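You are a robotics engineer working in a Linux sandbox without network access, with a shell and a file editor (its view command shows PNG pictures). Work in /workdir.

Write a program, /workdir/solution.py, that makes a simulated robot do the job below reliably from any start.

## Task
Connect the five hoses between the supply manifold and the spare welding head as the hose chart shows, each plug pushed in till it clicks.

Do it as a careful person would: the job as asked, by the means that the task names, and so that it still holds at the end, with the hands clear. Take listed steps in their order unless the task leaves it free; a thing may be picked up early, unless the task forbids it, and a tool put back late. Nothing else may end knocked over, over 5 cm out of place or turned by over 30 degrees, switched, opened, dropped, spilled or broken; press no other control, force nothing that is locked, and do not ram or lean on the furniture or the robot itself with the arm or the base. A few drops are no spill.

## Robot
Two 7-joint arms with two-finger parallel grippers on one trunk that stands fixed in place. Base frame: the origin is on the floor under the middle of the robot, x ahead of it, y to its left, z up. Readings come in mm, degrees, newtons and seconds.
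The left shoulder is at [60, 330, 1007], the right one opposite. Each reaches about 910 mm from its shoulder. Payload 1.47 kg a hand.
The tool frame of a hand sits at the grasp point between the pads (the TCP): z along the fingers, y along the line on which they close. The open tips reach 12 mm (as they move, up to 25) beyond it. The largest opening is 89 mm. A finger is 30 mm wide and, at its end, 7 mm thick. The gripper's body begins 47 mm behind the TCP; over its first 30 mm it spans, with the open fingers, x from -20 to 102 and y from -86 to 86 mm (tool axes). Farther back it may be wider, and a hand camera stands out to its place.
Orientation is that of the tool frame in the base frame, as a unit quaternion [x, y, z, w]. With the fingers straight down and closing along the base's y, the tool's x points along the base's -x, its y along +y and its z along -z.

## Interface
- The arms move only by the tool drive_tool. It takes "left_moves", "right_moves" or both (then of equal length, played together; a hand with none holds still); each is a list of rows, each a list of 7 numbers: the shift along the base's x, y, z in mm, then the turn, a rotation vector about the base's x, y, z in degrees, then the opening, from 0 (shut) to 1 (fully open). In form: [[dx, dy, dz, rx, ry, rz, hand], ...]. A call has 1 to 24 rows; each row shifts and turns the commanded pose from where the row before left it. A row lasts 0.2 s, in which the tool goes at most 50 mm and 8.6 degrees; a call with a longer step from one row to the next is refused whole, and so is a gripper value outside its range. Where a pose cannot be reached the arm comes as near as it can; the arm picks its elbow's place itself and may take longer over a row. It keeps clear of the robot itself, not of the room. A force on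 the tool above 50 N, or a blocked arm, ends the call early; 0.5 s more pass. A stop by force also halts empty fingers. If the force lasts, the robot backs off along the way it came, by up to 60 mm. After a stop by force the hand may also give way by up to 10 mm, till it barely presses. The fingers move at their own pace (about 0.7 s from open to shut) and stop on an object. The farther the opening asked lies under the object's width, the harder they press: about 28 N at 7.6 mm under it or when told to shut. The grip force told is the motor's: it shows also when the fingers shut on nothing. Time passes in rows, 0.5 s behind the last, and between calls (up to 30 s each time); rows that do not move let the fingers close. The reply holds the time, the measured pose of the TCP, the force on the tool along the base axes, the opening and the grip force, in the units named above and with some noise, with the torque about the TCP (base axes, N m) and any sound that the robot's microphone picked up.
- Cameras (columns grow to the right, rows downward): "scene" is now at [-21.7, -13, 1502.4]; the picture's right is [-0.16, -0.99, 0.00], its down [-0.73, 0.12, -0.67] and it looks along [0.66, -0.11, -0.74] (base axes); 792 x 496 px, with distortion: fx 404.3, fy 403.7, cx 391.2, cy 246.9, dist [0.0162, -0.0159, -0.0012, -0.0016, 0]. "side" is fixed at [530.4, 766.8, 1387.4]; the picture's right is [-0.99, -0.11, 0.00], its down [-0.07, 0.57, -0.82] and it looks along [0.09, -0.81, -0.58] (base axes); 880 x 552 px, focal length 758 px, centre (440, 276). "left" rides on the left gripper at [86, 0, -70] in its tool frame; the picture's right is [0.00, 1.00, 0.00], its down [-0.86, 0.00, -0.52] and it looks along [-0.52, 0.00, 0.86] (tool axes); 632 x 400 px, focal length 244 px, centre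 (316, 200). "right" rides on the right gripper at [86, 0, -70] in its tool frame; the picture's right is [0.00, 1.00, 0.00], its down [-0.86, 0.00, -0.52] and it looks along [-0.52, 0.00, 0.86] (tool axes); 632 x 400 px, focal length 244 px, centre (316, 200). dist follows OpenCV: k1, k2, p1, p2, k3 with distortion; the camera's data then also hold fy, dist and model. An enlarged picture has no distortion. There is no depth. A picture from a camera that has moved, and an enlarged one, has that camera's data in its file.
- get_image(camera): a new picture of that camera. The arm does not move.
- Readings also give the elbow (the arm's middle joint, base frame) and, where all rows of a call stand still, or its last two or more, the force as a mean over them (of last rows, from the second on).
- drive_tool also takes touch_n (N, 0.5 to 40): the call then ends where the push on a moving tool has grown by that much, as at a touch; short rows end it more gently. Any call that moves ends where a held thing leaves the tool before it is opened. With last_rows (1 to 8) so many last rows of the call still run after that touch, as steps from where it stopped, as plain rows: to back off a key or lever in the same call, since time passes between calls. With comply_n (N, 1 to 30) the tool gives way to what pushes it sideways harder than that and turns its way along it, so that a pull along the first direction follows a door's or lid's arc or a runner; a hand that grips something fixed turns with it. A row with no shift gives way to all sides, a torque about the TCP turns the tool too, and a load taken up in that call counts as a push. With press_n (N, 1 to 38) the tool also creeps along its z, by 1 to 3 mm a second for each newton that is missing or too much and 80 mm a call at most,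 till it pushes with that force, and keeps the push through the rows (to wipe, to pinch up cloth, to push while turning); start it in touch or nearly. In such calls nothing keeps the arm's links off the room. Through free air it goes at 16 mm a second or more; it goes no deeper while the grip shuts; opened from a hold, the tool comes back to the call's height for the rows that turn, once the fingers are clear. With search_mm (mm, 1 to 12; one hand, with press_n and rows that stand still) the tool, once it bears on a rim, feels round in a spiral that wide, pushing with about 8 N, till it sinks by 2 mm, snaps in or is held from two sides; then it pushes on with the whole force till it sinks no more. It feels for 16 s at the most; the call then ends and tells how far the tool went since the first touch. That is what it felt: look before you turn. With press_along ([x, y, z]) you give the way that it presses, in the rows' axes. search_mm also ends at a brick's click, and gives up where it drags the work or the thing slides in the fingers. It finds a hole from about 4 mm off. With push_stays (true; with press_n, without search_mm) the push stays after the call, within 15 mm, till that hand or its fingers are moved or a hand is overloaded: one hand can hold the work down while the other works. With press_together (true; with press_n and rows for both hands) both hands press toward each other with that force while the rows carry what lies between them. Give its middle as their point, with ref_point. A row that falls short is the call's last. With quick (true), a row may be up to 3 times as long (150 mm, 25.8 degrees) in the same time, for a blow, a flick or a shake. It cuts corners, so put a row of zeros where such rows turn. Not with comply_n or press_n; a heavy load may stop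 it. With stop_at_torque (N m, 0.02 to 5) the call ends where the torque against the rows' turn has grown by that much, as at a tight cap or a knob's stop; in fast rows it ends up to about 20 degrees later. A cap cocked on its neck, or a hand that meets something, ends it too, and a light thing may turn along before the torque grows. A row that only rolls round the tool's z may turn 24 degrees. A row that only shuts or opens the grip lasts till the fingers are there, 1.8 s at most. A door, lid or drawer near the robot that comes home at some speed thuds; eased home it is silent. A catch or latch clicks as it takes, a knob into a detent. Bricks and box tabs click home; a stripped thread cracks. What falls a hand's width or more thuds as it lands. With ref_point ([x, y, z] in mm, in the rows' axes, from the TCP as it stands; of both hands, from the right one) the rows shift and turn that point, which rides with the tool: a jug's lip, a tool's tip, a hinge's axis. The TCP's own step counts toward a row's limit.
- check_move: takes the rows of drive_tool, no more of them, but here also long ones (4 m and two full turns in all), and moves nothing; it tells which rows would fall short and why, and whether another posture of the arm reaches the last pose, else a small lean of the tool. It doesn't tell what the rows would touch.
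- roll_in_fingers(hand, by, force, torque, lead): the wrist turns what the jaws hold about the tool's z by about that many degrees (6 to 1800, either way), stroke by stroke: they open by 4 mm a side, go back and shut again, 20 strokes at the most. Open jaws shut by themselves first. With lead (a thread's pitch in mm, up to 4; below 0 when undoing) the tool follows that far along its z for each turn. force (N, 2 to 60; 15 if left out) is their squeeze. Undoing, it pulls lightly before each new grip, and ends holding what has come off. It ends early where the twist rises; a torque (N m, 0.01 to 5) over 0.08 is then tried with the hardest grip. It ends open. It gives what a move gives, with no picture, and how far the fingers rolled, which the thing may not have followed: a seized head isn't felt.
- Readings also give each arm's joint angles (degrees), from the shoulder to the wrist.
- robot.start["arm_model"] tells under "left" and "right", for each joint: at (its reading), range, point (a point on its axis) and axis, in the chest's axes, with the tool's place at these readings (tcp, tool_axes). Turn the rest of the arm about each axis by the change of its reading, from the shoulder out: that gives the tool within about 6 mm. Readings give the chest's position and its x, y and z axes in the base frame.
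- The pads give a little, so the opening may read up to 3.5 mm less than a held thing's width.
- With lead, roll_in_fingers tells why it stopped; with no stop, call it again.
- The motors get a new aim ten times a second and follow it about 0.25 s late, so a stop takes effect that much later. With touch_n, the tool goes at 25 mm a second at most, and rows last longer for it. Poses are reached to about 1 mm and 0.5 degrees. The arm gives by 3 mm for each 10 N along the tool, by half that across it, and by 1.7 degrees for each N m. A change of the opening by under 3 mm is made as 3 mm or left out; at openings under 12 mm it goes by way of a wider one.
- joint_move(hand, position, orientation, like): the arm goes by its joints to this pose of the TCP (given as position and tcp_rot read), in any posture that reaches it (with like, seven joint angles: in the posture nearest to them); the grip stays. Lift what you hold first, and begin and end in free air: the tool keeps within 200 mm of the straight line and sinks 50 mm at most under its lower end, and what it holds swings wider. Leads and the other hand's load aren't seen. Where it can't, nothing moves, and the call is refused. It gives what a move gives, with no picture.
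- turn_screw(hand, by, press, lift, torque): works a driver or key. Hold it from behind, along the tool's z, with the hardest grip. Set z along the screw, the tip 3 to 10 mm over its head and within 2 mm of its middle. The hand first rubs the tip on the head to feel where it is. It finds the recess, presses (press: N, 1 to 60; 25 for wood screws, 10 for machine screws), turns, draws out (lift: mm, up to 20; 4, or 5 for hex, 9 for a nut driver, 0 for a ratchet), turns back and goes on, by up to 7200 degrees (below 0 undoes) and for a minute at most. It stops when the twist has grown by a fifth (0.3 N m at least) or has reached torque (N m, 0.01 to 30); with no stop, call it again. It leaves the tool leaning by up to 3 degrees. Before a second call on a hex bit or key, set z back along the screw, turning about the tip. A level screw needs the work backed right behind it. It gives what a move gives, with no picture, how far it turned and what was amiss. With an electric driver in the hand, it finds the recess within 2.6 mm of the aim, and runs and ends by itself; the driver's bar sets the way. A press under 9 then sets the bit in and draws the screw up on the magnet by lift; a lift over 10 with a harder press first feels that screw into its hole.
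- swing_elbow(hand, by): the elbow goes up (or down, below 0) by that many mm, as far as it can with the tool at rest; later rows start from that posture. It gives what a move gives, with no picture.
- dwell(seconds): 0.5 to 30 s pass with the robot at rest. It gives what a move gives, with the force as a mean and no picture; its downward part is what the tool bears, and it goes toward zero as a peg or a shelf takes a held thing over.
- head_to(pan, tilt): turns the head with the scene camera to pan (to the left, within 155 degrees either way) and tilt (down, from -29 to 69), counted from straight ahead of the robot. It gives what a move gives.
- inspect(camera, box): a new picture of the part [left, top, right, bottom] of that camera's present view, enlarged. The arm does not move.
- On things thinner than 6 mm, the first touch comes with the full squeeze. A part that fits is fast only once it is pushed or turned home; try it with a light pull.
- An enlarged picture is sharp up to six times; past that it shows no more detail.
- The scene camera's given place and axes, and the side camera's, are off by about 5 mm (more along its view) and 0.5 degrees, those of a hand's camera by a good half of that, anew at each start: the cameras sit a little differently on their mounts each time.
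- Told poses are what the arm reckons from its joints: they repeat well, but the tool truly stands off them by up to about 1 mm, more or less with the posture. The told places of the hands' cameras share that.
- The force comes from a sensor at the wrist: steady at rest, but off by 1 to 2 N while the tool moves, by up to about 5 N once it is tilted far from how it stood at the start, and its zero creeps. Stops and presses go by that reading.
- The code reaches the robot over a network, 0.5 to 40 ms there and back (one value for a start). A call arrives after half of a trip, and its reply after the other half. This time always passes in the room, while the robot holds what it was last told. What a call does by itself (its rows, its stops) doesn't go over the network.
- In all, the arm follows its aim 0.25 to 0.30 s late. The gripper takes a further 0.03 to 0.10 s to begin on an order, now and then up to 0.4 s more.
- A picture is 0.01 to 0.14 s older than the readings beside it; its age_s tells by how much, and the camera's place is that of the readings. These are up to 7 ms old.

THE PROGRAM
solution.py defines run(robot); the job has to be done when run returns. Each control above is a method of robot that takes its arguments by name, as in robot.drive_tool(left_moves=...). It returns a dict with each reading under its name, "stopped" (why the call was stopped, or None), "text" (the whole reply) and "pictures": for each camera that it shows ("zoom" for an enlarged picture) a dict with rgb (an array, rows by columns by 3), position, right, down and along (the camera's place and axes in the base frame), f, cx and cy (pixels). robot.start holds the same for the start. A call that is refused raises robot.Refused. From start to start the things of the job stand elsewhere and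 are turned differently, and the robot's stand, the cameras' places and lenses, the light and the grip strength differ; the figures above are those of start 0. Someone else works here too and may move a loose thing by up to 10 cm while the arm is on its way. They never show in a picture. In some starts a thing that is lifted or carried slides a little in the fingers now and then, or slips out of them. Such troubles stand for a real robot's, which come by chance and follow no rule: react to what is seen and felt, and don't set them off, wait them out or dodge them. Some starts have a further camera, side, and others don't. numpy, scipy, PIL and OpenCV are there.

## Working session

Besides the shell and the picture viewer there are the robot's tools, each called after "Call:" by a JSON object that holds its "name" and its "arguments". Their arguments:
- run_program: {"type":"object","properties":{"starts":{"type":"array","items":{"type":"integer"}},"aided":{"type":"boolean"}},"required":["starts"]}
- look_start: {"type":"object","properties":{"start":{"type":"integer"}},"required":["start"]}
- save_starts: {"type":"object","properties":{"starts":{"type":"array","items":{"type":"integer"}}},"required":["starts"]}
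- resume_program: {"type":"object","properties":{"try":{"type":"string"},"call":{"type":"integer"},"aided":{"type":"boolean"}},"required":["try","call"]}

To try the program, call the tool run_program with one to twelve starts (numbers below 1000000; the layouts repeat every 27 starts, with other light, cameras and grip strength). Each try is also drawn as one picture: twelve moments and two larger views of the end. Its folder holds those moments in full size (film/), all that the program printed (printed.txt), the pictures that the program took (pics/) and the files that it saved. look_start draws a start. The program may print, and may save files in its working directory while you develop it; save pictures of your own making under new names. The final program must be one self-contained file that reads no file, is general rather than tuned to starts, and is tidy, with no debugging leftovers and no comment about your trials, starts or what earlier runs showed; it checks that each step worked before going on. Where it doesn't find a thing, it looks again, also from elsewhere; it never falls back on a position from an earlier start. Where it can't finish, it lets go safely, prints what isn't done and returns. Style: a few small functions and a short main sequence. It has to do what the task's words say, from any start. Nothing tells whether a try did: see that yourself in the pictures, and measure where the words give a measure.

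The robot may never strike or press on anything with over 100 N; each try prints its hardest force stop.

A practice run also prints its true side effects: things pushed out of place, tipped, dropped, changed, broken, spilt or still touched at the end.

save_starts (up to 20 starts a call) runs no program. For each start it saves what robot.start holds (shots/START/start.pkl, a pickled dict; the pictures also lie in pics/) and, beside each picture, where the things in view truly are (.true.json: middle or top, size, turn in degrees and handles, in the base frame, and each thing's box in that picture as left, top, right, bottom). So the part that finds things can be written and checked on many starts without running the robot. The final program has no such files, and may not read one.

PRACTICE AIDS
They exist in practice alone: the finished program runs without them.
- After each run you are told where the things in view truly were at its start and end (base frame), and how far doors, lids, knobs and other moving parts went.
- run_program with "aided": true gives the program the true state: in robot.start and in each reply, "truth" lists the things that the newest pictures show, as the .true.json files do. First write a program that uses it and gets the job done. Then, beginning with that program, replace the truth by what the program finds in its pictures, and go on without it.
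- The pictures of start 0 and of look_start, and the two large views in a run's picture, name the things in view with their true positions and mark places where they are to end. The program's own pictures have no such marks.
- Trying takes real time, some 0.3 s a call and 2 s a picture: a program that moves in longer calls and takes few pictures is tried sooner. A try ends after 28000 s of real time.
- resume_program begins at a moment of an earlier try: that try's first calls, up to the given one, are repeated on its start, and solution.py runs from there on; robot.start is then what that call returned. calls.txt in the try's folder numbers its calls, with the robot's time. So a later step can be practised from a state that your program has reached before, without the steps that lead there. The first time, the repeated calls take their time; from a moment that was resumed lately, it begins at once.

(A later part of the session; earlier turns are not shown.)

```bash
cd /workdir && python3 tmp/ov2.py 036 139 85 31 88 | cut -c1-400
```

```text
start31:
  #32 t38 blue l HOSE >H !#53right does not see blue !#62right does not see blue !#71right does not see blue !#87blue hangs awkwardly for right han !#102blue hangs awkwardly for right han !#151closed to 0.0 mm  !#168blue hangs awkwardly for left hand !#187closed to 0.0 mm  !#204blue hangs awkwardly for left hand !#226blue hangs awkwardly for left hand !#241blue hangs awkwardly for left hand + S +
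  #293 t606 yellow l  >P + S +
  #360 t770 red r HOSE >H + +
  #450 t996 green l HOSE >H [: thud']] S + S +
  #538 t1226 white r  >P S + +
  check gNon
  #617 t1414 red r  REDO [: pop']] !#623right did not arrive  !! !#626right did not arrive  !#628right did not arrive  !#630right did not arrive 
  #635 t1448 red l HOSE >H !#646left did not arrive  !! !#649left did not arrive  !#651left did not arrive  !#653left did not arrive  !#655left did not arrive 
  #660 t1502 red l HOSE >H !#671left did not arrive  !!
  #680 t1555 red l HOSE >H !#688closed to 0.0 mm  !!
  #695 t1580 red l HOSE >H !#705left did not arrive  !!
  #715 t1622 red l HOSE >H !#723closed to 0.0 mm  !!
  #730 t1646 red l HOSE >H !#741left did not arrive  !!
  #752 t1700 red l  >P !#767left did not arrive  !!
  #773 t1729 red l  >P !#793left did not arrive  !#795left did not arrive  !#797left did not arrive  !! !#799left did not arrive  [: thud']]
  #804 t1819 red l HOSE >H !#810something lies under left hand !!
  #817 t1844 red l HOSE >H !#823something lies under left hand !!
  #831 t1874 red l HOSE >H !#839closed to 0.0 mm  !!
  #847 t1910 red l HOSE >H !#855closed to 0.0 mm  !!
  #863 t1945 red l HOSE >H !#871closed to 0.0 mm  !!
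  #879 t1974 red l HOSE >H !#887closed to 0.0 mm  !!
start85:
  #32 t40 blue l HOSE >H !#53right does not see blue !#62right does not see blue !#71right does not see blue !#87blue hangs awkwardly for right han !#127blue hangs awkwardly for left hand S + S +
  #180 t407 yellow r  >P S + +
  #247 t574 red r HOSE >H S + S +
  #334 t805 green l HOSE >H !#345left did not arrive  !! !#347left did not arrive  !#349left did not arrive  !#351left did not arrive  !#353left did not arrive  !#355left did not arrive 
  #357 t846 green l HOSE [: pop', 'stops] !#358left did not arrive  !! [: thud', 'stop]
  #363 t855 green l HOSE >H + S +
  #465 t1095 white r  >P S + +
  check gNon g1.8
  #544 t1283 red r  REDO [: pop', 'stops] !#550right did not arrive  !! !#552right did not arrive  !#554right did not arrive  !#556right did not arrive  [: thud, thud',]
  check
  check gNon gNon
  check
  check gNon gNon not done: red hose to COOL OUT not done: red hose to WATER BACK
start88:
  #32 t40 red l  >P + +
  #98 t208 yellow r HOSE >H !#125yellow hangs awkwardly for left ha !#158right does not see yellow !#168right does not see yellow !#177right does not see yellow !#202closed to 4.4 mm  !#231yellow does not hang still !#253yellow hangs awkwardly for right h !#262right does not see yellow !#272right does not see yellow !#281right does not see yellow !#281hanging yellow cannot be taken !!
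  #296 t657 yellow l  >P !#323right does not see yellow !#332right does not see yellow !#342right does not see yellow !#366closed to 5.3 mm  !#393closed to 5.3 mm  !#422yellow does not hang still !#432right does not see yellow !#441right does not see yellow !#451right does not see yellow !#451hanging yellow cannot be taken !!
  #464 t1035 yellow l  >P !#491right does not see yellow !#501right does not see yellow !#510right does not see yellow !#538yellow does not hang still !#562closed to 0.0 mm  !#585yellow hangs awkwardly for right h + +
  #634 t1383 green l  !#637no place to grip green hose where  !!
  #642 t1392 green l  !#645no place to grip green hose where  !!
  #650 t1400 green l  !#653no place to grip green hose where  !!
  #658 t1408 green l HOSE >H + +
  #741 t1621 blue l HOSE >H S + +
  #832 t1843 white r  >P S +
start139:
  #32 t39 blue l HOSE >H !#53right does not see blue !#62right does not see blue !#71right does not see blue !#87blue hangs awkwardly for right han !#133blue hangs awkwardly for left hand + S +
  #185 t403 yellow l  >P S + +
  #252 t572 red r HOSE >H S + +
  #337 t797 green l HOSE >H !#348left did not arrive  !! !#350left did not arrive  !#352left did not arrive  !#354left did not arrive  !#356left did not arrive  !#358left did not arrive 
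  #360 t840 green l HOSE !#361left did not arrive  !! [: pop', 'stops] !#363left did not arrive 
  #366 t846 green l HOSE >H S + +
  #451 t1074 white r  >P S + S +
  check gNon g2.3
  #531 t1268 red r  REDO [: pop', 'stops] !#537right did not arrive  !! !#539right did not arrive  [: thud, thud',] !#541right did not arrive  !#543right did not arrive  !#545right did not arrive  [: pop, thud, t] !#548right did not arrive 
  check
  check gNon gNon gNon
  #574 t1334 green l  REDO [: pop', 'stops] + +
  check
  check gNon gNon not done: red hose to COOL OUT not done: red hose to WATER BACK
```

```bash
cd /workdir && wc -l parts/*.py && cat parts/60_steps.py
```

```text
  231 parts/10_base.py
   66 parts/20_ports.py
   98 parts/30_plugs.py
  132 parts/40_arm.py
  130 parts/50_cell.py
  411 parts/60_steps.py
   62 parts/90_dev.py
 1130 total


# ---------------------------------------------------------------- steps

class Head:
    """The head camera's enlarged views of the two halves of the table."""

    def __init__(self, robot):
        self.robot = robot
        robot.head_to(pan=0, tilt=50)
        view = Picture(robot.get_image(camera="scene")["pictures"]["scene"])
        self.boxes = {hand: view.box(level_patch(np.array([660, 260 * side, TABLE_Z]), 220, 320, 20))
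                      for hand, side in SIDE.items()}
        self.errors = dict.fromkeys(SIDE, 0)

    def look(self):
        return [Picture(self.robot.inspect(camera="scene", box=self.boxes[hand])["pictures"]["zoom"], self.errors[hand])
                for hand in SIDE]


def look_down(arm, camera, points=None):
    """Put the hand camera at a place, looking straight down past the open fingers, and take a picture."""
    rotation, arm.opening = tool(0, 30), FULL_OPEN
    arm.move(camera - rotation.apply(CAMERA_MOUNT), rotation, slack=np.inf)
    return arm.look(points)


def measure_block(arm, scene):
    """Calibrate the hand camera on the fingers and find the ports on this hand's side."""
    rough = find_row(scene, arm.side)
    for x, y in ((600, 200), (640, 280), (560, 120)):
        picture = look_down(arm, np.array([x, y * arm.side, PORT_Z + 230]))
        arm.camera_error = camera_error(picture, arm.position, arm.rotation, arm.gap)
        rough = find_row([picture], arm.side) if rough is None else rough
        if rough is None:
            continue
        pictures = [look_down(arm, rough + [-105, aside, 175], level_patch(rough, 40, 125, 5)) for aside in (-50, 50)]
        block, rough = fit_ports(pictures, rough), None
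        if block is not None:
            return block
    raise Setback(f"the ports on the {arm.name} are not seen")


def survey(arms, head):
    """Find both blocks, and correct the head camera by them."""
    scene, blocks = head.look(), {}
    for hand, arm in arms.items():
        blocks[hand] = measure_block(arm, scene)
        arm.park()
    for hand, block in blocks.items():
        seen = fit_ports(scene, block.mouths[2])
        head.errors[hand] = 0 if seen is None else block.mouths[2] - seen.mouths[2]
    return Bench(blocks)


def choose_spot(bench, arms, head):
    """The next place to grip, as the head sees it or else as the hands do; None if there is none."""
    spot = bench.best_spot(head.look())
    if spot is None and any(map(bench.open_sides, CHART)):
        pictures = []
        for arm in arms.values():
            pictures += [look_down(arm, np.array([600, y * arm.side, TABLE_Z + 300])) for y in (400, 100)]
            arm.park()
        spot = bench.best_spot(pictures)
    return spot


def confirm_spot(bench, arm, spot):
    """Look at a spot from straight above; returns the best grip that this hand has near it."""
    centre = np.r_[spot.tips[:2], TABLE_Z]
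    picture = look_down(arm, centre + 250 * Z)
    near = [seen for seen in bench.spots([picture], spot.colour, level_patch(centre, 150, 200))
            if seen.hand == spot.hand and seen.cost < spot.cost + 6]
    if not near:
        raise Setback(f"no place to grip the {spot.colour} hose where it was seen")
    return min(near, key=lambda seen: seen.cost + np.linalg.norm(seen.tips - spot.tips) / 50)


def measure_plug(arm, colour, poses, space, axes):
    """The plug in a grid of space and along one of the axes, from two poses of the hand."""
    arm.opening, pictures = FULL_OPEN, []
    low, high = space.min((0, 1, 2)), space.max((0, 1, 2))
    for pose in poses:
        arm.move(*pose, slack=np.inf)
        pictures.append(arm.look(grid(*zip(low - [20, 20, 0], high + [20, 20, 0]))))
    plugs = find_plugs(pictures, colour, space, axes, least=0.45)
    plugs.sort(key=lambda plug: np.linalg.norm(plug.centre - (low + high) / 2) / (high - low)[0] - 2 * plug.score)
    for plug in plugs[:2]:
        plug = fit_sleeve(pictures, colour, centre_lengthwise(pictures, colour, plug))
        if plug.score >= 0.55:
            return plug
    raise Setback(f"the {arm.name} hand does not see the {colour} plug")


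def lower_fingers(arm, tips, rotation):
    """Bring the half open fingers down to a place, or onto the table if they meet it there."""
    position = tcp(tips, rotation)
    arm.opening = GRIP_OPEN
    arm.move(np.r_[position[:2], TABLE_Z + 130], rotation)
    arm.move(position + 45 * Z, rotation, step=20, touch_n=7)
    way = position + 4 * Z - arm.position
    arm.shift(np.r_[np.tile(way / 12, (12, 1)), np.tile(-0.7 * Z, (12, 1))], touch_n=4)
    if arm.position[2] > position[2] + 4.5:
        raise Setback(f"something lies under the {arm.name} hand")


def take_lying_plug(arm, spot):
    rough = spot.plug
    across = np.cross(Z, rough.axis)
    across *= np.sign(across @ (SHOULDER[arm.name] - rough.centre))
    poses = [(tcp(spot.tips, spot.rotation) + 115 * Z - 30 * rough.axis + aside * across, spot.rotation) for aside in (100, 0)]
    space = rough.centre + grid(np.arange(-30, 31, 2), np.arange(-30, 31, 2), np.arange(-3, 37, 3))
    axes = directions(grid(np.arange(-15, 46, 15), bearing(rough.axis) + np.arange(-15, 16, 7.5)))
    plug = measure_plug(arm, spot.colour, poses, space, axes)
    lying = plug._replace(centre=np.r_[plug.centre[:2], max(plug.centre[2] - 3, TABLE_Z + SLEEVE_WIDTH / 2)])
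    lower_fingers(arm, *sleeve_grip(lying, np.degrees(np.arcsin(spot.rotation.apply(X)[2]))))
    arm.hold(plug, spot.colour)


def take_lying_hose(arm, spot):
    lower_fingers(arm, spot.tips, spot.rotation)
    arm.move(arm.position - 9 * abs(spot.rotation.apply(Y)[2]) * Z)  # the lower finger of a leaning hand rises as it shuts
    arm.grip(0)
    if not 3.5 < arm.gap < 8:
        raise Setback(f"the fingers closed to {arm.gap} mm instead of on the {spot.colour} hose")
    arm.hang = spot.hang


def reach_port(arm, tips, rotation):
    """Put the half open fingers round a plug that sticks in its port."""
    arm.opening = GRIP_OPEN
    arm.move(tcp(tips, rotation) + 70 * Z, rotation, step=25)
    arm.move(tcp(tips, rotation), step=8, touch_n=7)


def unplug(arm, spot):
    reach_port(arm, spot.tips, spot.rotation)
    arm.hold(spot.plug, spot.colour)
    arm.move(arm.position - 35 * spot.plug.axis, step=3)


def lift(arm):
    """Raise what the hand holds clear of the blocks and the other hoses."""
    x, y, z = arm.position
    arm.carry(np.array([min(x, 680), y, z + 25]))
    arm.carry(np.array([np.clip(x, 580, HOIST_X), y, max(z, 870)]))


def peel(arm):
    """Rise over the bend of the hose, so that it comes off the table without sliding."""
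    y = arm.position[1] - (200 * arm.rotation.apply(X)[1] if arm.plug else 0)
    arm.carry(np.array([HOIST_X, arm.side * np.clip(arm.side * y, -180, 400), 1100]), tool(-45 * arm.side, 40))


def hoist(arm, hang, rotation):
    """Hold the hose up so that its far end hangs free; where that is caught, work it loose from either side."""
    pose = np.array([HOIST_X, 40 * arm.side, HANGING_Z + min(hang, FULL_HANG)]), rotation
    for aside in (-150, 200):
        with suppress(Setback):
            return carry({arm: pose}, slack=100)
        arm.carry(arm.position + [-50, aside * arm.side, -80])
    carry({arm: pose}, slack=100)


def find_hanging_plug(arm, colour, centre):
    """Look down on the plug that hangs near a place: widely, then closely till it stays where it was seen."""
    axes = directions(grid(np.arange(-18, 91, 18), np.arange(0, 360, 30)))
    views = [([-146, 175 * arm.side, 253], tool(100 * arm.side, -11)), ([0, 235 * arm.side, 120], tool(100 * arm.side, -55))]
    for reach, step, away in [(124, 4, 1.35)] + 3 * [(24, 2, 1)]:
        anchor = centre + arm.side * max(0, -10 - arm.side * centre[1]) * Y  # keeps the wrist off the hand above
        poses = [(anchor + np.multiply(offset, away) - view.apply(CAMERA_MOUNT), view) for offset, view in views]
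        space = centre + grid(*[np.arange(-reach, reach + 1, 2)] * 2, np.arange(-reach, reach + 1, step))
        plug = measure_plug(arm, colour, poses, space, axes)
        if away == 1 and distance(plug.centre, centre) < 6:
            return plug
        centre = plug.centre
    raise Setback(f"the {colour} plug does not hang still")


def grip_from_side(arm, plug, colour):
    """Grip a hanging plug, unless the hand would meet its hose or the table or would have to twist far."""
    way = heading(-80 * arm.side)
    tips, rotation = hanging_grip(plug, way)
    position, fingers = tcp(tips, rotation), rotation.apply(Z)
    if plug.axis @ way > 0.8 or abs(fingers @ np.cross(way, Z)) > 0.55 or fingers[2] > 0.4 or tips[2] < TABLE_Z + 145:
        raise Setback(f"the {colour} plug hangs awkwardly for the {arm.name} hand")
    arm.opening = 45
    arm.move(position - 80 * fingers, rotation)
    arm.move(position, rotation, step=10, touch_n=7)
    arm.hold(plug, colour)


def take_hanging_plug(holder, taker, colour):
    """Hoist the hose and grip its far plug with the other hand; failing that, hold it otherwise and look again."""
    for higher, (azimuth, tilt) in product((0, -130, 130), ((-45, 75), (-10, 75), (-85, 90))):
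        taker.retire()
        hoist(holder, holder.hang + higher, tool(azimuth * holder.side, tilt))
        holder.robot.dwell(seconds=4)
        below = holder.position + (0 if holder.plug else 85) * holder.rotation.apply(Z)
        with suppress(Setback):
            plug = find_hanging_plug(taker, colour, np.r_[below[:2], HANGING_Z + 20])
            return grip_from_side(taker, plug, colour)
    raise Setback(f"the hanging {colour} plug cannot be taken")


def hand_over(holder, other):
    """Raise the hand that has a plug over the one that has only the hose, which then lets go."""
    with suppress(Setback):
        carry({arm: (np.array([HOIST_X, 100 * arm.side, height]), turn(Y, -25) * tool(70 * arm.side))
               for arm, height in ((holder, 1120), (other, 1000))})
    if holder.load() > NOTHING:
        other.retire()


def take_both_plugs(arms, colour):
    """Get a plug into each hand: the one with the better hold hoists the hose, the other takes what hangs from it."""
    for _ in range(7):
        other, holder = sorted(arms, key=Arm.load)
        if other.load() == PLUG:
            return
        if holder.load() == NOTHING:
            break
        if other.load() == HOSE:
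            hand_over(holder, other)
        else:
            take_hanging_plug(holder, other, colour)
    raise Setback(f"the {colour} hose keeps slipping from the hands")


def carry_to_ports(bench, arms, colour):
    """Lower the hose over the others, with the plugs ending just before their ports."""
    for back, rise in ((100, 170), (25, 40), (20, 0)):
        ports = {arm: bench.port(colour, arm.name) for arm in arms}
        carry({arm: port_pose(mouth - back * axis + rise * Z, axis, arm.plug) for arm, (mouth, axis) in ports.items()})


def recheck_plug(arm, colour):
    """Where the plug sits in the fingers now, in the tool's axes. One view tells little of its distance."""
    if arm.load() < PLUG:
        raise Setback(f"the {colour} plug slipped from the {arm.name} hand")
    was = to_base(arm.plug, arm.position, arm.rotation)
    picture = arm.look(level_patch(was.centre, 32, 32))
    seen = fit_sleeve([picture], colour, centre_lengthwise([picture], colour, was), gripped=True)
    sight = unit(seen.centre - picture.origin)
    deeper = (seen.centre - was.centre) @ sight
    seen = seen._replace(centre=seen.centre + (np.clip(deeper, -1.5, 1.5) - deeper) * sight)
    return to_tool(seen, arm.position, arm.rotation) if seen.score >= 0.4 else arm.plug


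def enter_port(arm, colour, mouth, axis):
    """Feel the tip of the held plug into its port. Its height is known least, as the hose's weight may tip it up."""
    for lower in (1, 5, -3):
        arm.plug = recheck_plug(arm, colour)
        position, rotation = port_pose(mouth - lower * Z, axis, arm.plug)
        arm.move(position - 6 * axis, rotation, step=5)
        arm.move(position - 2 * axis, rotation, step=2)
        arm.shift(np.tile(axis, (14, 1)), touch_n=9)
        if (arm.position - position) @ axis < 3.5:
            arm.shift(np.zeros((2, 3)), press_n=12, search_mm=5, press_along=axis.tolist())
        offset = arm.position - position
        if offset @ axis > 3.5 and np.linalg.norm(np.cross(offset, axis)) < 7:
            return
        arm.move(arm.position - 20 * axis, step=5, slack=np.inf)
    raise Setback(f"the {colour} plug does not find its port")


def push_home(arm, mouth, axis):
    """Push the plug on, rocking it about its tip if it sticks, and tell whether it clicked."""
    way = unit(axis + 0.3 * Z).tolist()  # a little upwards, since the wrist bends down under the push

    def press(rock, force):
        rows = np.outer([1, 1, 1, 1, 0, 0, 0, 0], np.r_[0, 0, 0, np.cross(Z, axis) * rock / 4])
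        reply = drive({arm: rows}, press_n=force, press_along=way, ref_point=(mouth + 6 * axis - arm.position).tolist())
        return "snap" in reply["text"]

    for rock in (0, 4, -8, 12, -16, 8):
        clicked = press(rock, 29)
        if clicked or arm.load() == NOTHING:
            break
    if clicked:
        press(-rock / 2, 25)
    return press(0, 1) or clicked


def seat_plugs(bench, arm, colours):
    """Look at these ports from above, note which are filled, and push in the plugs that stand out."""
    block = bench.blocks[arm.name]
    for last_look in (False, False, True):
        picture = look_down(arm, block.mouths[2] - 30 * block.axis + 200 * Z, level_patch(block.mouths[2] - 20 * X, 35, 115, 5))
        gaps = {(colour, arm.name): seat_gap(picture, colour, *bench.port(colour, arm.name)) for colour in colours}
        for end, gap in gaps.items():
            clicked = bench.plugged.pop(end, False)
            if gap is not None:
                bench.plugged[end] = gap < (LOOSE_GAP if clicked else SEATED_GAP)
        loose = [end for end in gaps if not bench.plugged.get(end, True)]
        if last_look or not loose:
            break
        for end in loose:
            mouth, axis = bench.port(*end)
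            reach_port(arm, mouth - (gaps[end] + SLEEVE_LENGTH + 17) * axis - 9 * Z, tool(bearing(axis), TILTS[0]))
            arm.grip(0)
            bench.plugged[end] = arm.load() > NOTHING and push_home(arm, mouth, axis)
            arm.withdraw()
    arm.park()


def lay_down(arms):
    """Lower what these hands hold onto the table, drawing it out lengthwise so that it cannot spring off."""
    for arm in arms:
        if arm.position[0] > 640:
            arm.carry(np.r_[640, arm.position[1:]])
    if len(arms) == 1 and arms[0].position[2] > 1150:
        arm = arms[0]
        arm.carry(np.array([620, -100 * arm.side, min(arm.position[2], 1380)]))
        arm.carry(np.array([620, 170 * arm.side, 1130]), tool(20 * arm.side, 30))
    for height in (880, TABLE_Z + 45):
        carry({arm: (np.array([640, 380 / len(arms) * arm.side, height]), tool(80 * arm.side)) for arm in arms})


def let_go(arms):
    """Take the empty hands away, then lay down what the others hold."""
    laden = [arm for arm in arms if arm.load() > NOTHING and arm.position[2] > TABLE_Z + 45]
    for arm in arms:
        if arm not in laden:
            arm.retire()
    if laden:
        with suppress(Setback):
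            lay_down(laden)
    for arm in laden:
        arm.retire()


def take_up(bench, arm, spot):
    """Grip a hose at a spot and lift it."""
    bench.tried.append(spot)
    if (spot.colour, arm.name) in bench.plugged:
        unplug(arm, spot)
        del bench.plugged[spot.colour, arm.name]
    else:
        spot = bench.tried[-1] = confirm_spot(bench, arm, spot)
        (take_lying_plug if spot.plug else take_lying_hose)(arm, spot)
    lift(arm)
    bench.uppermost = spot.colour


def plug_in(bench, arms, colour):
    """Put the plugs that these hands hold into their ports, one after the other."""
    carry_to_ports(bench, arms, colour)
    for arm in arms:
        mouth, axis = bench.port(colour, arm.name)
        enter_port(arm, colour, mouth, axis)
        bench.plugged[colour, arm.name] = push_home(arm, mouth, axis)
        arm.retire()


def connect_both_ends(bench, arms, colour):
    """Connect the hose that one hand has lifted. If a plug slips or does not enter, the other hand lifts it anew."""
    for last_try in (False, False, True):
        peel(max(arms, key=Arm.load))
        take_both_plugs(arms, colour)
        try:
            return plug_in(bench, arms, colour)
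        except Setback as setback:
            other, holder = sorted(arms, key=Arm.load)
            if last_try or holder.load() == NOTHING or len(bench.open_sides(colour)) < 2:
                raise
            print("setback:", setback)
            other.retire()
            lift(holder)


def connect_hose(bench, arms, spot):
    """Take a hose up at a spot and put its loose plugs into their ports."""
    colour = spot.colour
    take_up(bench, arms[spot.hand], spot)
    working = [arms[side] for side in bench.open_sides(colour)]
    (connect_both_ends if len(working) == 2 else plug_in)(bench, working, colour)
    bench.tried = [earlier for earlier in bench.tried if earlier.colour != colour]
    for arm in working:
        if not bench.plugged[colour, arm.name]:
            seat_plugs(bench, arm, [colour])


def unfinished(bench):
    """The hose ends that are not known to be home in their ports."""
    return [end for end in product(CHART, SIDE) if not (bench and bench.plugged.get(end))]


def run(robot):
    arms, head, bench = {hand: Arm(robot, hand) for hand in SIDE}, Head(robot), None
    let_go(arms.values())
    final_checks = 0
    for _ in range(MAX_TRIES):
        try:
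            bench = bench or survey(arms, head)
            spot = choose_spot(bench, arms, head)
            if spot is not None:
                connect_hose(bench, arms, spot)
                continue
            for arm in arms.values():
                seat_plugs(bench, arm, CHART)
            final_checks += 1
            if not unfinished(bench) or final_checks == 3:
                break
        except (Setback, robot.Refused) as setback:
            print("setback:", setback)
            let_go(arms.values())
    for colour, side in unfinished(bench):
        print(f"not done: {colour} hose to {CHART[colour][side]}")
    if not unfinished(bench):
        print("all five hoses are connected")
```

```bash
cd /workdir && cat parts/10_base.py parts/40_arm.py parts/50_cell.py
```

```text
"""Connect the five hoses between the welding head and the supply manifold.

One hand takes a hose off the table and hoists it, the other takes the plug that hangs at its far end. Each hand then
feels its plug into the port on its own side and pushes till it clicks. Last, all ports are checked from above.
Lengths are in mm and angles in degrees, in the base frame unless said otherwise.
"""
from collections import namedtuple
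from contextlib import suppress
from itertools import product

import cv2
import numpy as np
from scipy import ndimage
from scipy.optimize import least_squares
from scipy.spatial.transform import Rotation

# The left hand serves the welding head, the right hand the manifold. Ports are listed from left to right.
PORT_LABELS = {"left": ["NOZZLE", "COOL IN", "COOL OUT", "PURGE", "CROSS JET"],
               "right": ["WATER OUT", "WATER BACK", "ARGON", "JET AIR", "DRY AIR"]}
CHART = {"blue": {"left": "COOL IN", "right": "WATER OUT"},
         "red": {"left": "COOL OUT", "right": "WATER BACK"},
         "green": {"left": "NOZZLE", "right": "ARGON"},
         "yellow": {"left": "CROSS JET", "right": "JET AIR"},
         "white": {"left": "PURGE", "right": "DRY AIR"}}
SIDE = {"left": 1, "right": -1}
SHOULDER = {"left": np.array([60, 330, 1007]), "right": np.array([60, -330, 1007])}

TABLE_Z = 740
TABLE_BROWN = np.array([95.0, 68.0, 54.0])
PORT_Z = TABLE_Z + 58
PORT_STEPS = 48 * np.arange(2, -3, -1)
HOSE_WIDTH, SLEEVE_WIDTH, SLEEVE_LENGTH, TIP_LENGTH = 6, 14, 28, 14
X, Y, Z = np.eye(3)

# Boxes round the solid parts of each block, from the mouth of its middle port: (inward, left, up).
SOLIDS = {"left": [((8, -131, -40), (82, 131, 42)), ((10, 131, -38), (80, 220, 38)), ((22, -186, -26), (68, -131, 24))],
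          "right": [((8, -135, -40), (100, 135, 42))]}

# Grids of points on the fingers, the knuckles and the camera of a hand, from its fingertips, in the tool's axes.
HAND_OUTLINE = [([-16, 0, 16], range(-45, 46, 15), [-50]), ([-25, 0, 34], range(-63, 64, 21), [-65, -90]),
                ([55, 80, 108], [-20, 20], [-80])]

FULL_OPEN, GRIP_OPEN = 89, 25
FINGER_WIDTH, FINGER_REACH = 30, 25  # the latter of the nearly shut fingertips beyond the TCP
WRIST_BEHIND, WRIST_ASIDE, ARM_LENGTH = 247, 76, 635  # the wrist from the TCP, and at most from the shoulder
CAMERA_MOUNT = np.array([86.0, 0.0, -70.0])
REST_POSTURE = [-20, -32, -6, 140, -3, 71, -25]
TILTS = (12, 0, 25)  # of the fingers on a level plug: the first is the best, the last reaches farthest

HOIST_X, HANGING_Z = 610, 950  # about where the far plug of a hoisted hose is to hang
FULL_HANG, HALF_HOSE = 520, 260  # of that plug below a hand that holds the other plug; from a plug to the hose's bend
SEATED_GAP, LOOSE_GAP = 1, 4  # seen between sleeve and port: under the first a plug is home, over the second it is not

HOSE_GRIP_COST, COVERED_COST, HOOK_COST, REDO_COST, SWAP_COST = 6, 10, 12, 12, 1
RANK = {"blue": 0, "red": 0, "yellow": 0, "green": 1, "white": 2}  # long spans stand in the air, so they go on last
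MAX_TRIES = 40
NOTHING, HOSE, PLUG = range(3)  # what a hand holds

Block = namedtuple("Block", "mouths axis")  # of the five ports, and the way into them
Plug = namedtuple("Plug", "centre axis score")  # middle of the sleeve, direction of the tip
Spot = namedtuple("Spot", "cost colour hand tips rotation plug hang", defaults=[None, FULL_HANG])  # no plug: on the hose


class Setback(Exception):
    """A step did not work; the hands let go and the job goes on from a new look."""


# ---------------------------------------------------------------- geometry

def unit(v):
    return v / np.linalg.norm(v, axis=-1, keepdims=True)


def distance(a, b):
    return np.linalg.norm(a - b, axis=-1)


def dot(a, b):
    return (a * b).sum(-1, keepdims=True)


def turn(axis, degrees):
    return Rotation.from_rotvec(axis * degrees, degrees=True)


def heading(degrees):
    a = np.radians(degrees)
    return np.stack([np.cos(a), np.sin(a), 0 * a], -1)


def bearing(v):
    return np.degrees(np.arctan2(v[..., 1], v[..., 0]))


def directions(angles):
    """Unit vectors for pairs of dip and bearing."""
    return Rotation.from_euler("yz", angles.reshape(-1, 2), degrees=True).apply(X)


def nearest_turn(degrees, to):
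    return degrees + 360 * round((to - degrees) / 360)


def grid(*ranges):
    return np.stack(np.meshgrid(*ranges, indexing="ij"), -1).astype(float)


def level_patch(centre, half_x, half_y, step=2):
    return centre + grid(np.arange(-half_x, half_x + 1, step), np.arange(-half_y, half_y + 1, step), [0])[:, :, 0]


def around(centre, axis, offsets, normal=Z):
    """Points at (along, across) offsets from each centre, in the plane of its axis square to the normal."""
    across = unit(np.cross(normal, axis))
    offsets = np.reshape(offsets, (-1, 2))
    return centre[..., None, :] + axis[..., None, :] * offsets[:, :1] + across[..., None, :] * offsets[:, 1:]


def tool(azimuth=0, tilt=0):
    """Fingers down with the hand camera towards the azimuth; tilt swings the fingertips that way too."""
    return turn(Z, azimuth) * turn(Y, -tilt) * turn(X, 180)


def azimuth_of(rotation):
    """How far the tool is turned about the vertical, apart from its lean."""
    return 2 * bearing(rotation.as_quat())


def sleeve_grip(plug, tilt):
    """Place of the fingertips and turn of the tool on a lying plug; the front of the sleeve stays free."""
    azimuth, half = bearing(plug.axis), FINGER_WIDTH / 2 * heading(tilt)
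    return plug.centre + (10 - half[0]) * heading(azimuth) + (half[1] - SLEEVE_WIDTH / 2) * Z, tool(azimuth, tilt)


def hanging_grip(plug, way):
    """The same on a hanging plug, with the fingers coming along a level way and not from below."""
    frame = Rotation.align_vectors([plug.axis, way], [X, -Z], weights=[np.inf, 1])[0]
    rotation = frame * tool(0, np.clip(np.degrees(np.arcsin(plug.axis @ way)), TILTS[0], TILTS[-1]))
    return plug.centre + frame.apply([8.5, 0, -3]) - FINGER_WIDTH / 2 * rotation.apply(X), rotation


def tcp(tips, rotation):
    return tips - FINGER_REACH * rotation.apply(Z)


def reach_cost(hand, position, rotation):
    """Grows as the arm has to stretch for this pose of the TCP, without bound where it cannot."""
    fingers = rotation.apply(Z)
    wrist = position - WRIST_BEHIND * fingers - SHOULDER[hand]
    stretch = np.hypot(wrist @ fingers, np.linalg.norm(np.cross(wrist, fingers)) - WRIST_ASIDE)
    return max(0, 2 + (stretch - ARM_LENGTH) / 30) if stretch < ARM_LENGTH else np.inf


def wrist_azimuth(hand, position, rotation):
    """The azimuth of a pose as the wrist reaches it, and how far that is from the middle of the wrist's range."""
    middle = bearing(position - SHOULDER[hand]) - 22 * SIDE[hand]
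    azimuth = nearest_turn(azimuth_of(rotation), middle)
    return azimuth, abs(azimuth - middle)


def port_pose(mouth, axis, held):
    """The pose that puts the tip of a held plug at a port's mouth."""
    upright = tool(bearing(axis))
    rotation = Rotation.align_vectors([axis], [upright.apply(held.axis)])[0] * upright
    return mouth - (SLEEVE_LENGTH / 2 + TIP_LENGTH) * axis - rotation.apply(held.centre), rotation


def to_tool(plug, position, rotation):
    return plug._replace(centre=rotation.inv().apply(plug.centre - position), axis=rotation.inv().apply(plug.axis))


def to_base(plug, position, rotation):
    return plug._replace(centre=position + rotation.apply(plug.centre), axis=rotation.apply(plug.axis))


# ---------------------------------------------------------------- pictures

def ramp(value, low, high):
    return np.clip((value - low) / (high - low), 0, 1)


def colour_layers(raw, balance, spread):
    """How much each pixel looks like each hose, any hose, bare metal and the table.

    Colours fade where they are overexposed, so they spread by some pixels into glare.
    """
    rgb = raw * balance
    r, g, b = np.moveaxis(rgb, -1, 0)
    low, high = rgb.min(-1), rgb.max(-1)
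    grey = ramp(b / (r + 10), 0.64, 0.78) * ramp(low / (high + 10), 0.55, 0.7)
    layers = {"blue": ramp((b - np.maximum(r, g)) / (b + 25), 0.1, 0.28),
              "green": ramp((g - np.maximum(r, b)) / (g + 25), 0.0, 0.18),
              "red": ramp((r - g - 1.5 * abs(g - b)) / (r + 25), 0.15, 0.36),
              "yellow": ramp((g - b - 1.5 * abs(r - g)) / (r + 25), 0.06, 0.24)}
    pale_yellow = ramp(raw[..., :2].min(-1), 232, 246) * ramp(raw[..., 1] - raw[..., 2], 4, 14)
    layers["yellow"] = np.maximum(layers["yellow"], pale_yellow * ndimage.maximum_filter(layers["yellow"], spread))
    for colour, channel in (("yellow", 1), ("blue", 2)):
        layers[colour] = np.maximum(layers[colour], ramp(raw[..., channel], 235, 248) * ndimage.grey_closing(layers[colour], spread))
    layers["white"] = grey * ramp(low, 65, 100) * (1 - layers["yellow"])
    hose = np.maximum.reduce(list(layers.values()))
    return {**layers, "hose": hose, "metal": grey * ramp(low, 35, 60),
            "table": ramp((r - b) / (r + 25), 0.12, 0.22) * (1 - hose)}


class Picture:
    """A picture whose layers are read at points in space."""

    def __init__(self, data, shift=0):
        self.origin = np.array(data["position"]) + shift
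        self.axes = np.array([data["right"], data["down"], data["along"]])
        self.f, self.middle = data["f"], np.array([data["cx"], data["cy"]]) - 0.5
        rgb = cv2.GaussianBlur(np.asarray(data["rgb"], np.float32), (0, 0), 0.7)
        self.layers = dict(zip("rgb", np.moveaxis(rgb, -1, 0)))
        table = grid(np.arange(480, 760, 5), np.arange(-520, 520, 5), [TABLE_Z])
        seen = np.stack([self.read(channel, table) for channel in "rgb"], -1).reshape(-1, 3)
        brown = seen[(seen[:, 0] > 1.25 * seen[:, 2] + 8) & (seen[:, 1] < 1.8 * seen[:, 2])]
        balance = TABLE_BROWN / np.median(brown, 0) if len(brown) > 20 else 1
        self.layers.update(colour_layers(rgb, np.float32(balance), int(12 * self.f / (self.origin[2] - TABLE_Z))))

    def pixel(self, points):
        local = (points - self.origin) @ self.axes.T
        return self.middle + self.f * local[..., :2] / np.maximum(local[..., 2:], 1e-3)

    def box(self, points):
        """The part of the picture that holds these points."""
        pixels = np.clip(self.pixel(points).reshape(-1, 2), 0, self.layers["r"].shape[::-1])
        return [int(value) for value in (*pixels.min(0), *pixels.max(0))]

    def read(self, layer, points):
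        columns, rows = np.moveaxis(self.pixel(points), -1, 0)
        return ndimage.map_coordinates(self.layers[layer], [rows, columns], order=1)


# ---------------------------------------------------------------- the arms

def drive(rows, **options):
    """Play rows of shifts and turns for one arm or both; returns the last reply, which tells of any stop."""
    robot, count = next((arm.robot, len(own)) for arm, own in rows.items())
    for first in range(0, count, 24):
        reply = robot.drive_tool(**{arm.name + "_moves": [[*row, arm.opening / FULL_OPEN] for row in own[first:first + 24].tolist()]
                                    for arm, own in rows.items()}, **options)
        for arm in rows:
            arm.note(reply)
        if reply["stopped"]:
            break
    return reply


def move(poses, step=40, slack=6, **options):
    """Take one arm or both straight to their poses; a stop or a miss is a setback."""
    rows = {arm: arm.route(*pose, 20) for arm, pose in poses.items()}
    shift, swing = np.max([np.linalg.norm(own.reshape(-1, 2, 3), axis=2).max(0) for own in rows.values()], 0)
    count = int(20 * max(shift / step, swing / min(7, step / 2))) + 1
    reply = drive({arm: arm.route(*pose, count) for arm, pose in poses.items()}, **options)
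    for arm, (position, _) in poses.items():
        if reply["stopped"] or np.linalg.norm(position - arm.position) > slack:
            raise Setback(f"the {arm.name} hand did not arrive ({reply['stopped'] or 'out of reach'})")


def carry(poses, slack=np.inf):
    """Move with a hose or a plug in the fingers, stopping where it catches."""
    move(poses, step=10, slack=slack, touch_n=7)
    for arm in poses:
        if arm.load() == NOTHING:
            raise Setback(f"the hose slipped from the {arm.name} hand")


class Arm:
    """Moves, grip and camera of one hand. Its azimuth counts on through whole turns of the wrist."""

    def __init__(self, robot, name):
        self.robot, self.name, self.side = robot, name, SIDE[name]
        self.opening, self.camera_error = FULL_OPEN, np.zeros(3)
        self.plug = None  # the plug in the fingers, in the tool's axes
        self.hang = FULL_HANG  # how far the hose hangs down from the fingers
        self.azimuth = self.side * robot.start[name + "_joint angles"][6]
        self.note(robot.start)
        self.first_view = Picture(robot.start["pictures"][name]), self.position, self.rotation

    def note(self, reply):
        self.position = np.array(reply[self.name + "_position"])
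        self.rotation = Rotation.from_quat(reply[self.name + "_tcp_rot"])
        self.gap = reply[self.name + "_finger_gap"]
        self.joints = np.array(reply[self.name + "_joint angles"])
        self.azimuth = nearest_turn(azimuth_of(self.rotation), self.azimuth)

    def load(self):
        if self.opening > 0 or self.gap < 1.5:
            return NOTHING
        return PLUG if self.plug and self.gap > 12.5 else HOSE

    def route(self, position, rotation, count):
        """So many rows that lead straight to a pose, the wrist turning the way that its range allows."""
        rotation = self.rotation if rotation is None else rotation
        azimuth = nearest_turn(azimuth_of(rotation), self.azimuth)
        if abs(azimuth - self.azimuth) > 120:
            azimuth = wrist_azimuth(self.name, position, rotation)[0]
        leans = [(pose * tool(azimuth_of(pose)).inv()).as_rotvec() for pose in (self.rotation, rotation)]
        azimuths = np.linspace([self.azimuth], [azimuth], count + 1)
        poses = Rotation.from_rotvec(np.linspace(*leans, count + 1)) * tool(azimuths)
        shifts = np.tile((position - self.position) / count, (count, 1))
        return np.c_[shifts, (poses[1:] * poses[:-1].inv()).as_rotvec(degrees=True)]

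    def shift(self, shifts, **options):
        return drive({self: np.c_[shifts, np.zeros_like(shifts)]}, **options)

    def move(self, position, rotation=None, **options):
        move({self: (position, rotation)}, **options)

    def carry(self, position, rotation=None):
        carry({self: (position, rotation)})

    def grip(self, opening):
        self.opening, self.plug = opening, None
        self.shift(np.zeros((1, 3)))

    def hold(self, plug, colour):
        """Shut the fingers on the sleeve of a plug."""
        self.grip(0)
        if not 13.2 < self.gap < 15.5:
            raise Setback(f"the fingers closed to {self.gap} mm instead of on the {colour} plug")
        held = to_tool(plug, self.position, self.rotation)
        self.plug, self.hang = Plug(held.centre * [1, 0, 1], unit(held.axis * [1, 0, 1]), held.score), FULL_HANG

    def withdraw(self):
        """Open a little and back out along the fingers; if a hose catches on a knuckle, step aside from it."""
        self.grip(max(GRIP_OPEN, self.opening))
        goal = self.position - 90 * self.rotation.apply(Z)
        for aside in (0, 40, -40):
            with suppress(Setback):
                self.move(goal + aside * self.rotation.apply(Y), step=10, slack=np.inf, touch_n=7)
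                return
            with suppress(Setback):
                self.move(self.position + 10 * self.rotation.apply(Z), step=5, touch_n=7)

    def park(self):
        """Rise clear of the work and go where the head camera sees the whole table."""
        if self.position[2] < 890:
            self.move(np.r_[self.position[:2], 900], step=25, slack=np.inf)
        self.opening = FULL_OPEN
        self.move(np.array([340, 480 * self.side, 1000]), tool(), slack=np.inf)
        if abs(self.joints - REST_POSTURE).max() > 45:
            with suppress(self.robot.Refused):
                self.note(self.robot.joint_move(hand=self.name, position=self.position.tolist(),
                                                orientation=tool().as_quat().tolist(), like=REST_POSTURE))
                self.azimuth = 0

    def retire(self):
        if self.opening < FULL_OPEN:
            self.withdraw()
        with suppress(Setback):
            self.park()

    def look(self, points=None):
        """A picture from the hand camera once the arm has settled, enlarged round the points if there are any."""
        self.note(self.robot.dwell(seconds=0.5))
        if points is None:
            data = self.robot.get_image(camera=self.name)["pictures"][self.name]
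        else:
            picture, position, rotation = self.first_view
            box = picture.box(position + (rotation * self.rotation.inv()).apply(points.reshape(-1, 3) - self.position))
            data = self.robot.inspect(camera=self.name, box=box)["pictures"]["zoom"]
        return Picture(data, self.rotation.apply(self.camera_error))


# ---------------------------------------------------------------- the table and where to grip

class Bench:
    """The two blocks, which ports are filled, and the search for places to grip."""

    def __init__(self, blocks):
        self.blocks = blocks
        self.outline = np.concatenate([grid(*part).reshape(-1, 3) for part in HAND_OUTLINE])
        self.plugged = {}  # by (colour, side) for the plugs in their ports: whether they are home
        self.tried = []  # spots that have not led to a connection
        self.uppermost = None  # the colour of the hose that was lifted last
        self.ends = {}  # by colour, where the loose plugs were last seen
        self.covered = {}  # by colour, for the hoses under others: their points, and the unbroken lengths these are on

    def port(self, colour, side):
        block = self.blocks[side]
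        return block.mouths[PORT_LABELS[side].index(CHART[colour][side])], block.axis

    def open_sides(self, colour):
        return [side for side in SIDE if (colour, side) not in self.plugged]

    def solid(self, points, margin):
        """Whether any of the points lies in a block or in a connected plug."""
        boxes = [(block.mouths[2], block.axis, box) for side, block in self.blocks.items() for box in SOLIDS[side]]
        boxes += [(*self.port(*end), ((-40, -7, -7), (8, 7, 7))) for end in self.plugged]
        for origin, axis, (low, high) in boxes:
            local = (points - origin) @ np.array([axis, [-axis[1], axis[0], 0], Z]).T
            if ((local > np.subtract(low, margin)) & (local < np.add(high, margin))).all(-1).any():
                return True
        return False

    def hidden(self, picture, point):
        return self.solid(point + np.arange(0, 200, 3)[:, None] * unit(picture.origin - point), 2)

    def pose_cost(self, hand, tips, rotation):
        """What it costs the arm and the wrist to put the fingertips there; infinite if the hand has no room."""
        position = tcp(tips, rotation)
        if self.solid(tips + rotation.apply(self.outline), 5):
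            return np.inf
        return reach_cost(hand, position, rotation) + max(0, wrist_azimuth(hand, position, rotation)[1] - 140) / 20

    def hooks(self, colour, point):
        """Whether the hose may run under another between a point and its bend, so that it would lift that one too."""
        if colour not in self.covered or not self.ends[colour]:
            return colour in self.covered
        points, pieces = self.covered[colour]
        same = pieces == pieces[distance(points, point).argmin()]
        last = points[same][distance(points[same], np.mean(self.ends[colour], 0)).argmax()]
        return (distance(points[~same], last) < 25).any()

    def rate(self, picture, colour, hand, tips, rotation, width):
        """The spot for a grip on something that wide: dearer if the fingers meet anything or catch another hose."""
        place, way = np.r_[tips[:2], TABLE_Z + 3], unit(rotation.apply(X) * [1, 1, 0])
        across = np.outer([1, -1], np.linspace(width / 2 + 6, GRIP_OPEN / 2 + 9, 4)).ravel()
        pads = around(place, way, grid(np.arange(-18, 19, 3), across))
        clutter = np.maximum(picture.read("hose", pads), picture.read("metal", pads)).mean()
        reach = around(place + (width / 2 - 3) * Z, way, grid(np.arange(-27, 1.5 * width + 19, 2), [-16, -12, 12, 16]))
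        others = min(0.08, (picture.read("hose", reach) - picture.read(colour, reach) > 0.7).mean())
        repeats = sum(3 if np.linalg.norm(spot.tips - tips) < 30 else 0.7 for spot in self.tried if spot.colour == colour)
        cost = 30 * clutter + 100 * others + 8 * (1 - picture.read("table", pads).mean()) + repeats
        cost += HOOK_COST * self.hooks(colour, place) + self.pose_cost(hand, tips, rotation)
        return Spot(cost, colour, hand, tips, rotation)

    def loose_plugs(self, picture, colour, area):
        plugs = find_plugs([picture], colour, area + 7 * Z, heading(np.arange(0, 360, 7.5)))
        return [plug for plug in plugs if not self.hidden(picture, plug.centre)]

    def sleeve_spots(self, picture, colour, area):
        """Grips on loose plugs. A hose keeps its bend, so it lies best if the plugs do not swap sides."""
        for plug, hand, tilt in product(self.loose_plugs(picture, colour, area), self.open_sides(colour), TILTS):
            spot = self.rate(picture, colour, hand, *sleeve_grip(plug, tilt), SLEEVE_WIDTH)
            swapped = any(SIDE[hand] * np.cross(plug.axis, end - plug.centre)[2] > 15 for end in self.ends[colour])
            extra = SWAP_COST * swapped + COVERED_COST * (colour in self.covered) + 25 * max(0, 1 - plug.score)
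            yield spot._replace(cost=spot.cost + extra + abs(tilt - TILTS[0]) / 10, plug=plug)

    def hose_spots(self, picture, colour, area):
        """Grips on the hose, with the camera towards its nearer end. Held by its bend, it cannot hook on others."""
        for (point, way), hand, sign in product(find_hose(picture, colour, area + 3 * Z), SIDE, (1, -1)):
            to_end = min((end - point for end in self.ends[colour]), key=np.linalg.norm, default=200 * sign * way)
            if sign * way @ to_end < 0 or self.hidden(picture, point):
                continue
            for lean in (0, 8, 15):
                rotation = turn(Y, -lean) * tool(bearing(sign * way))
                tips = np.r_[point[:2], TABLE_Z + abs(rotation.as_matrix()[2, :2]) @ [FINGER_WIDTH / 2, GRIP_OPEN / 2 + 7]]
                if self.pose_cost(hand, tips, rotation) < np.inf:
                    spot = self.rate(picture, colour, hand, tips, rotation, HOSE_WIDTH)
                    to_bend = abs(HALF_HOSE - np.linalg.norm(to_end))
                    extra = HOSE_GRIP_COST + to_bend / 30 + (lean / 10) ** 2
                    yield spot._replace(cost=spot.cost + extra, hang=min(HALF_HOSE + 60 + to_bend, FULL_HANG))
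                    break

    def seated_spot(self, colour, side):
        """The grip on a connected plug, to begin its hose anew."""
        mouth, axis = self.port(colour, side)
        plug = Plug(mouth - SLEEVE_LENGTH / 2 * axis, axis, 1)
        return Spot(REDO_COST, colour, side, *sleeve_grip(plug, TILTS[0]), plug)

    def spots(self, pictures, colour, area):
        found = [spot for picture in pictures for spot in self.sleeve_spots(picture, colour, area)]
        if len(self.open_sides(colour)) == 2 and all(spot.cost > HOSE_GRIP_COST for spot in found):
            found += [spot for picture in pictures for spot in self.hose_spots(picture, colour, area)]
        return [spot for spot in found if spot.cost < np.inf]

    def best_spot(self, pictures):
        """Where to grip next. First comes a hose that is half done, then one on top, one that lies wholly where
        the connected ones will cover it, one of short span, one over the table's edge, one far back."""
        area, loose = level_patch(np.array([660, 0, TABLE_Z]), 220, 560), list(filter(self.open_sides, CHART))
        before_blocks = area[area[:, 0, 0] < 724] + 5 * Z
        pieces = {colour: hose_pieces(pictures, colour, before_blocks) for colour in CHART}
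        self.covered = {colour: (before_blocks[own > 0], own[own > 0]) for colour, own in pieces.items()
                        if any(cuts(pieces[other], own) for other in CHART if other != colour)}
        middle = np.mean([block.mouths[:, 1] for block in self.blocks.values()])

        def urgency(spot):
            failures, own = sum(earlier.colour == spot.colour for earlier in self.tried), pieces[spot.colour]
            hooks = self.hooks(spot.colour, spot.tips)
            buried = any(cuts(pieces[other], own) > (0 if hooks else cuts(own, pieces[other]))
                         for other in loose if other != spot.colour)
            reaches_aside = (abs(before_blocks[own > 0, 1] - middle) > 200).any()
            return (failures // 4, len(self.open_sides(spot.colour)), buried, spot.colour != self.uppermost, reaches_aside,
                    RANK[spot.colour], not own[:8].any(), -spot.tips[0])

        choices = []
        for colour in loose:
            self.ends[colour] = [plug.centre for picture in pictures for plug in self.loose_plugs(picture, colour, area)[:2]]
            spots = self.spots(pictures, colour, area) + [self.seated_spot(*end) for end in self.plugged if end[0] == colour]
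            choices += sorted(spots, key=lambda spot: spot.cost)[:1]
        return min(choices, default=None, key=urgency)
```

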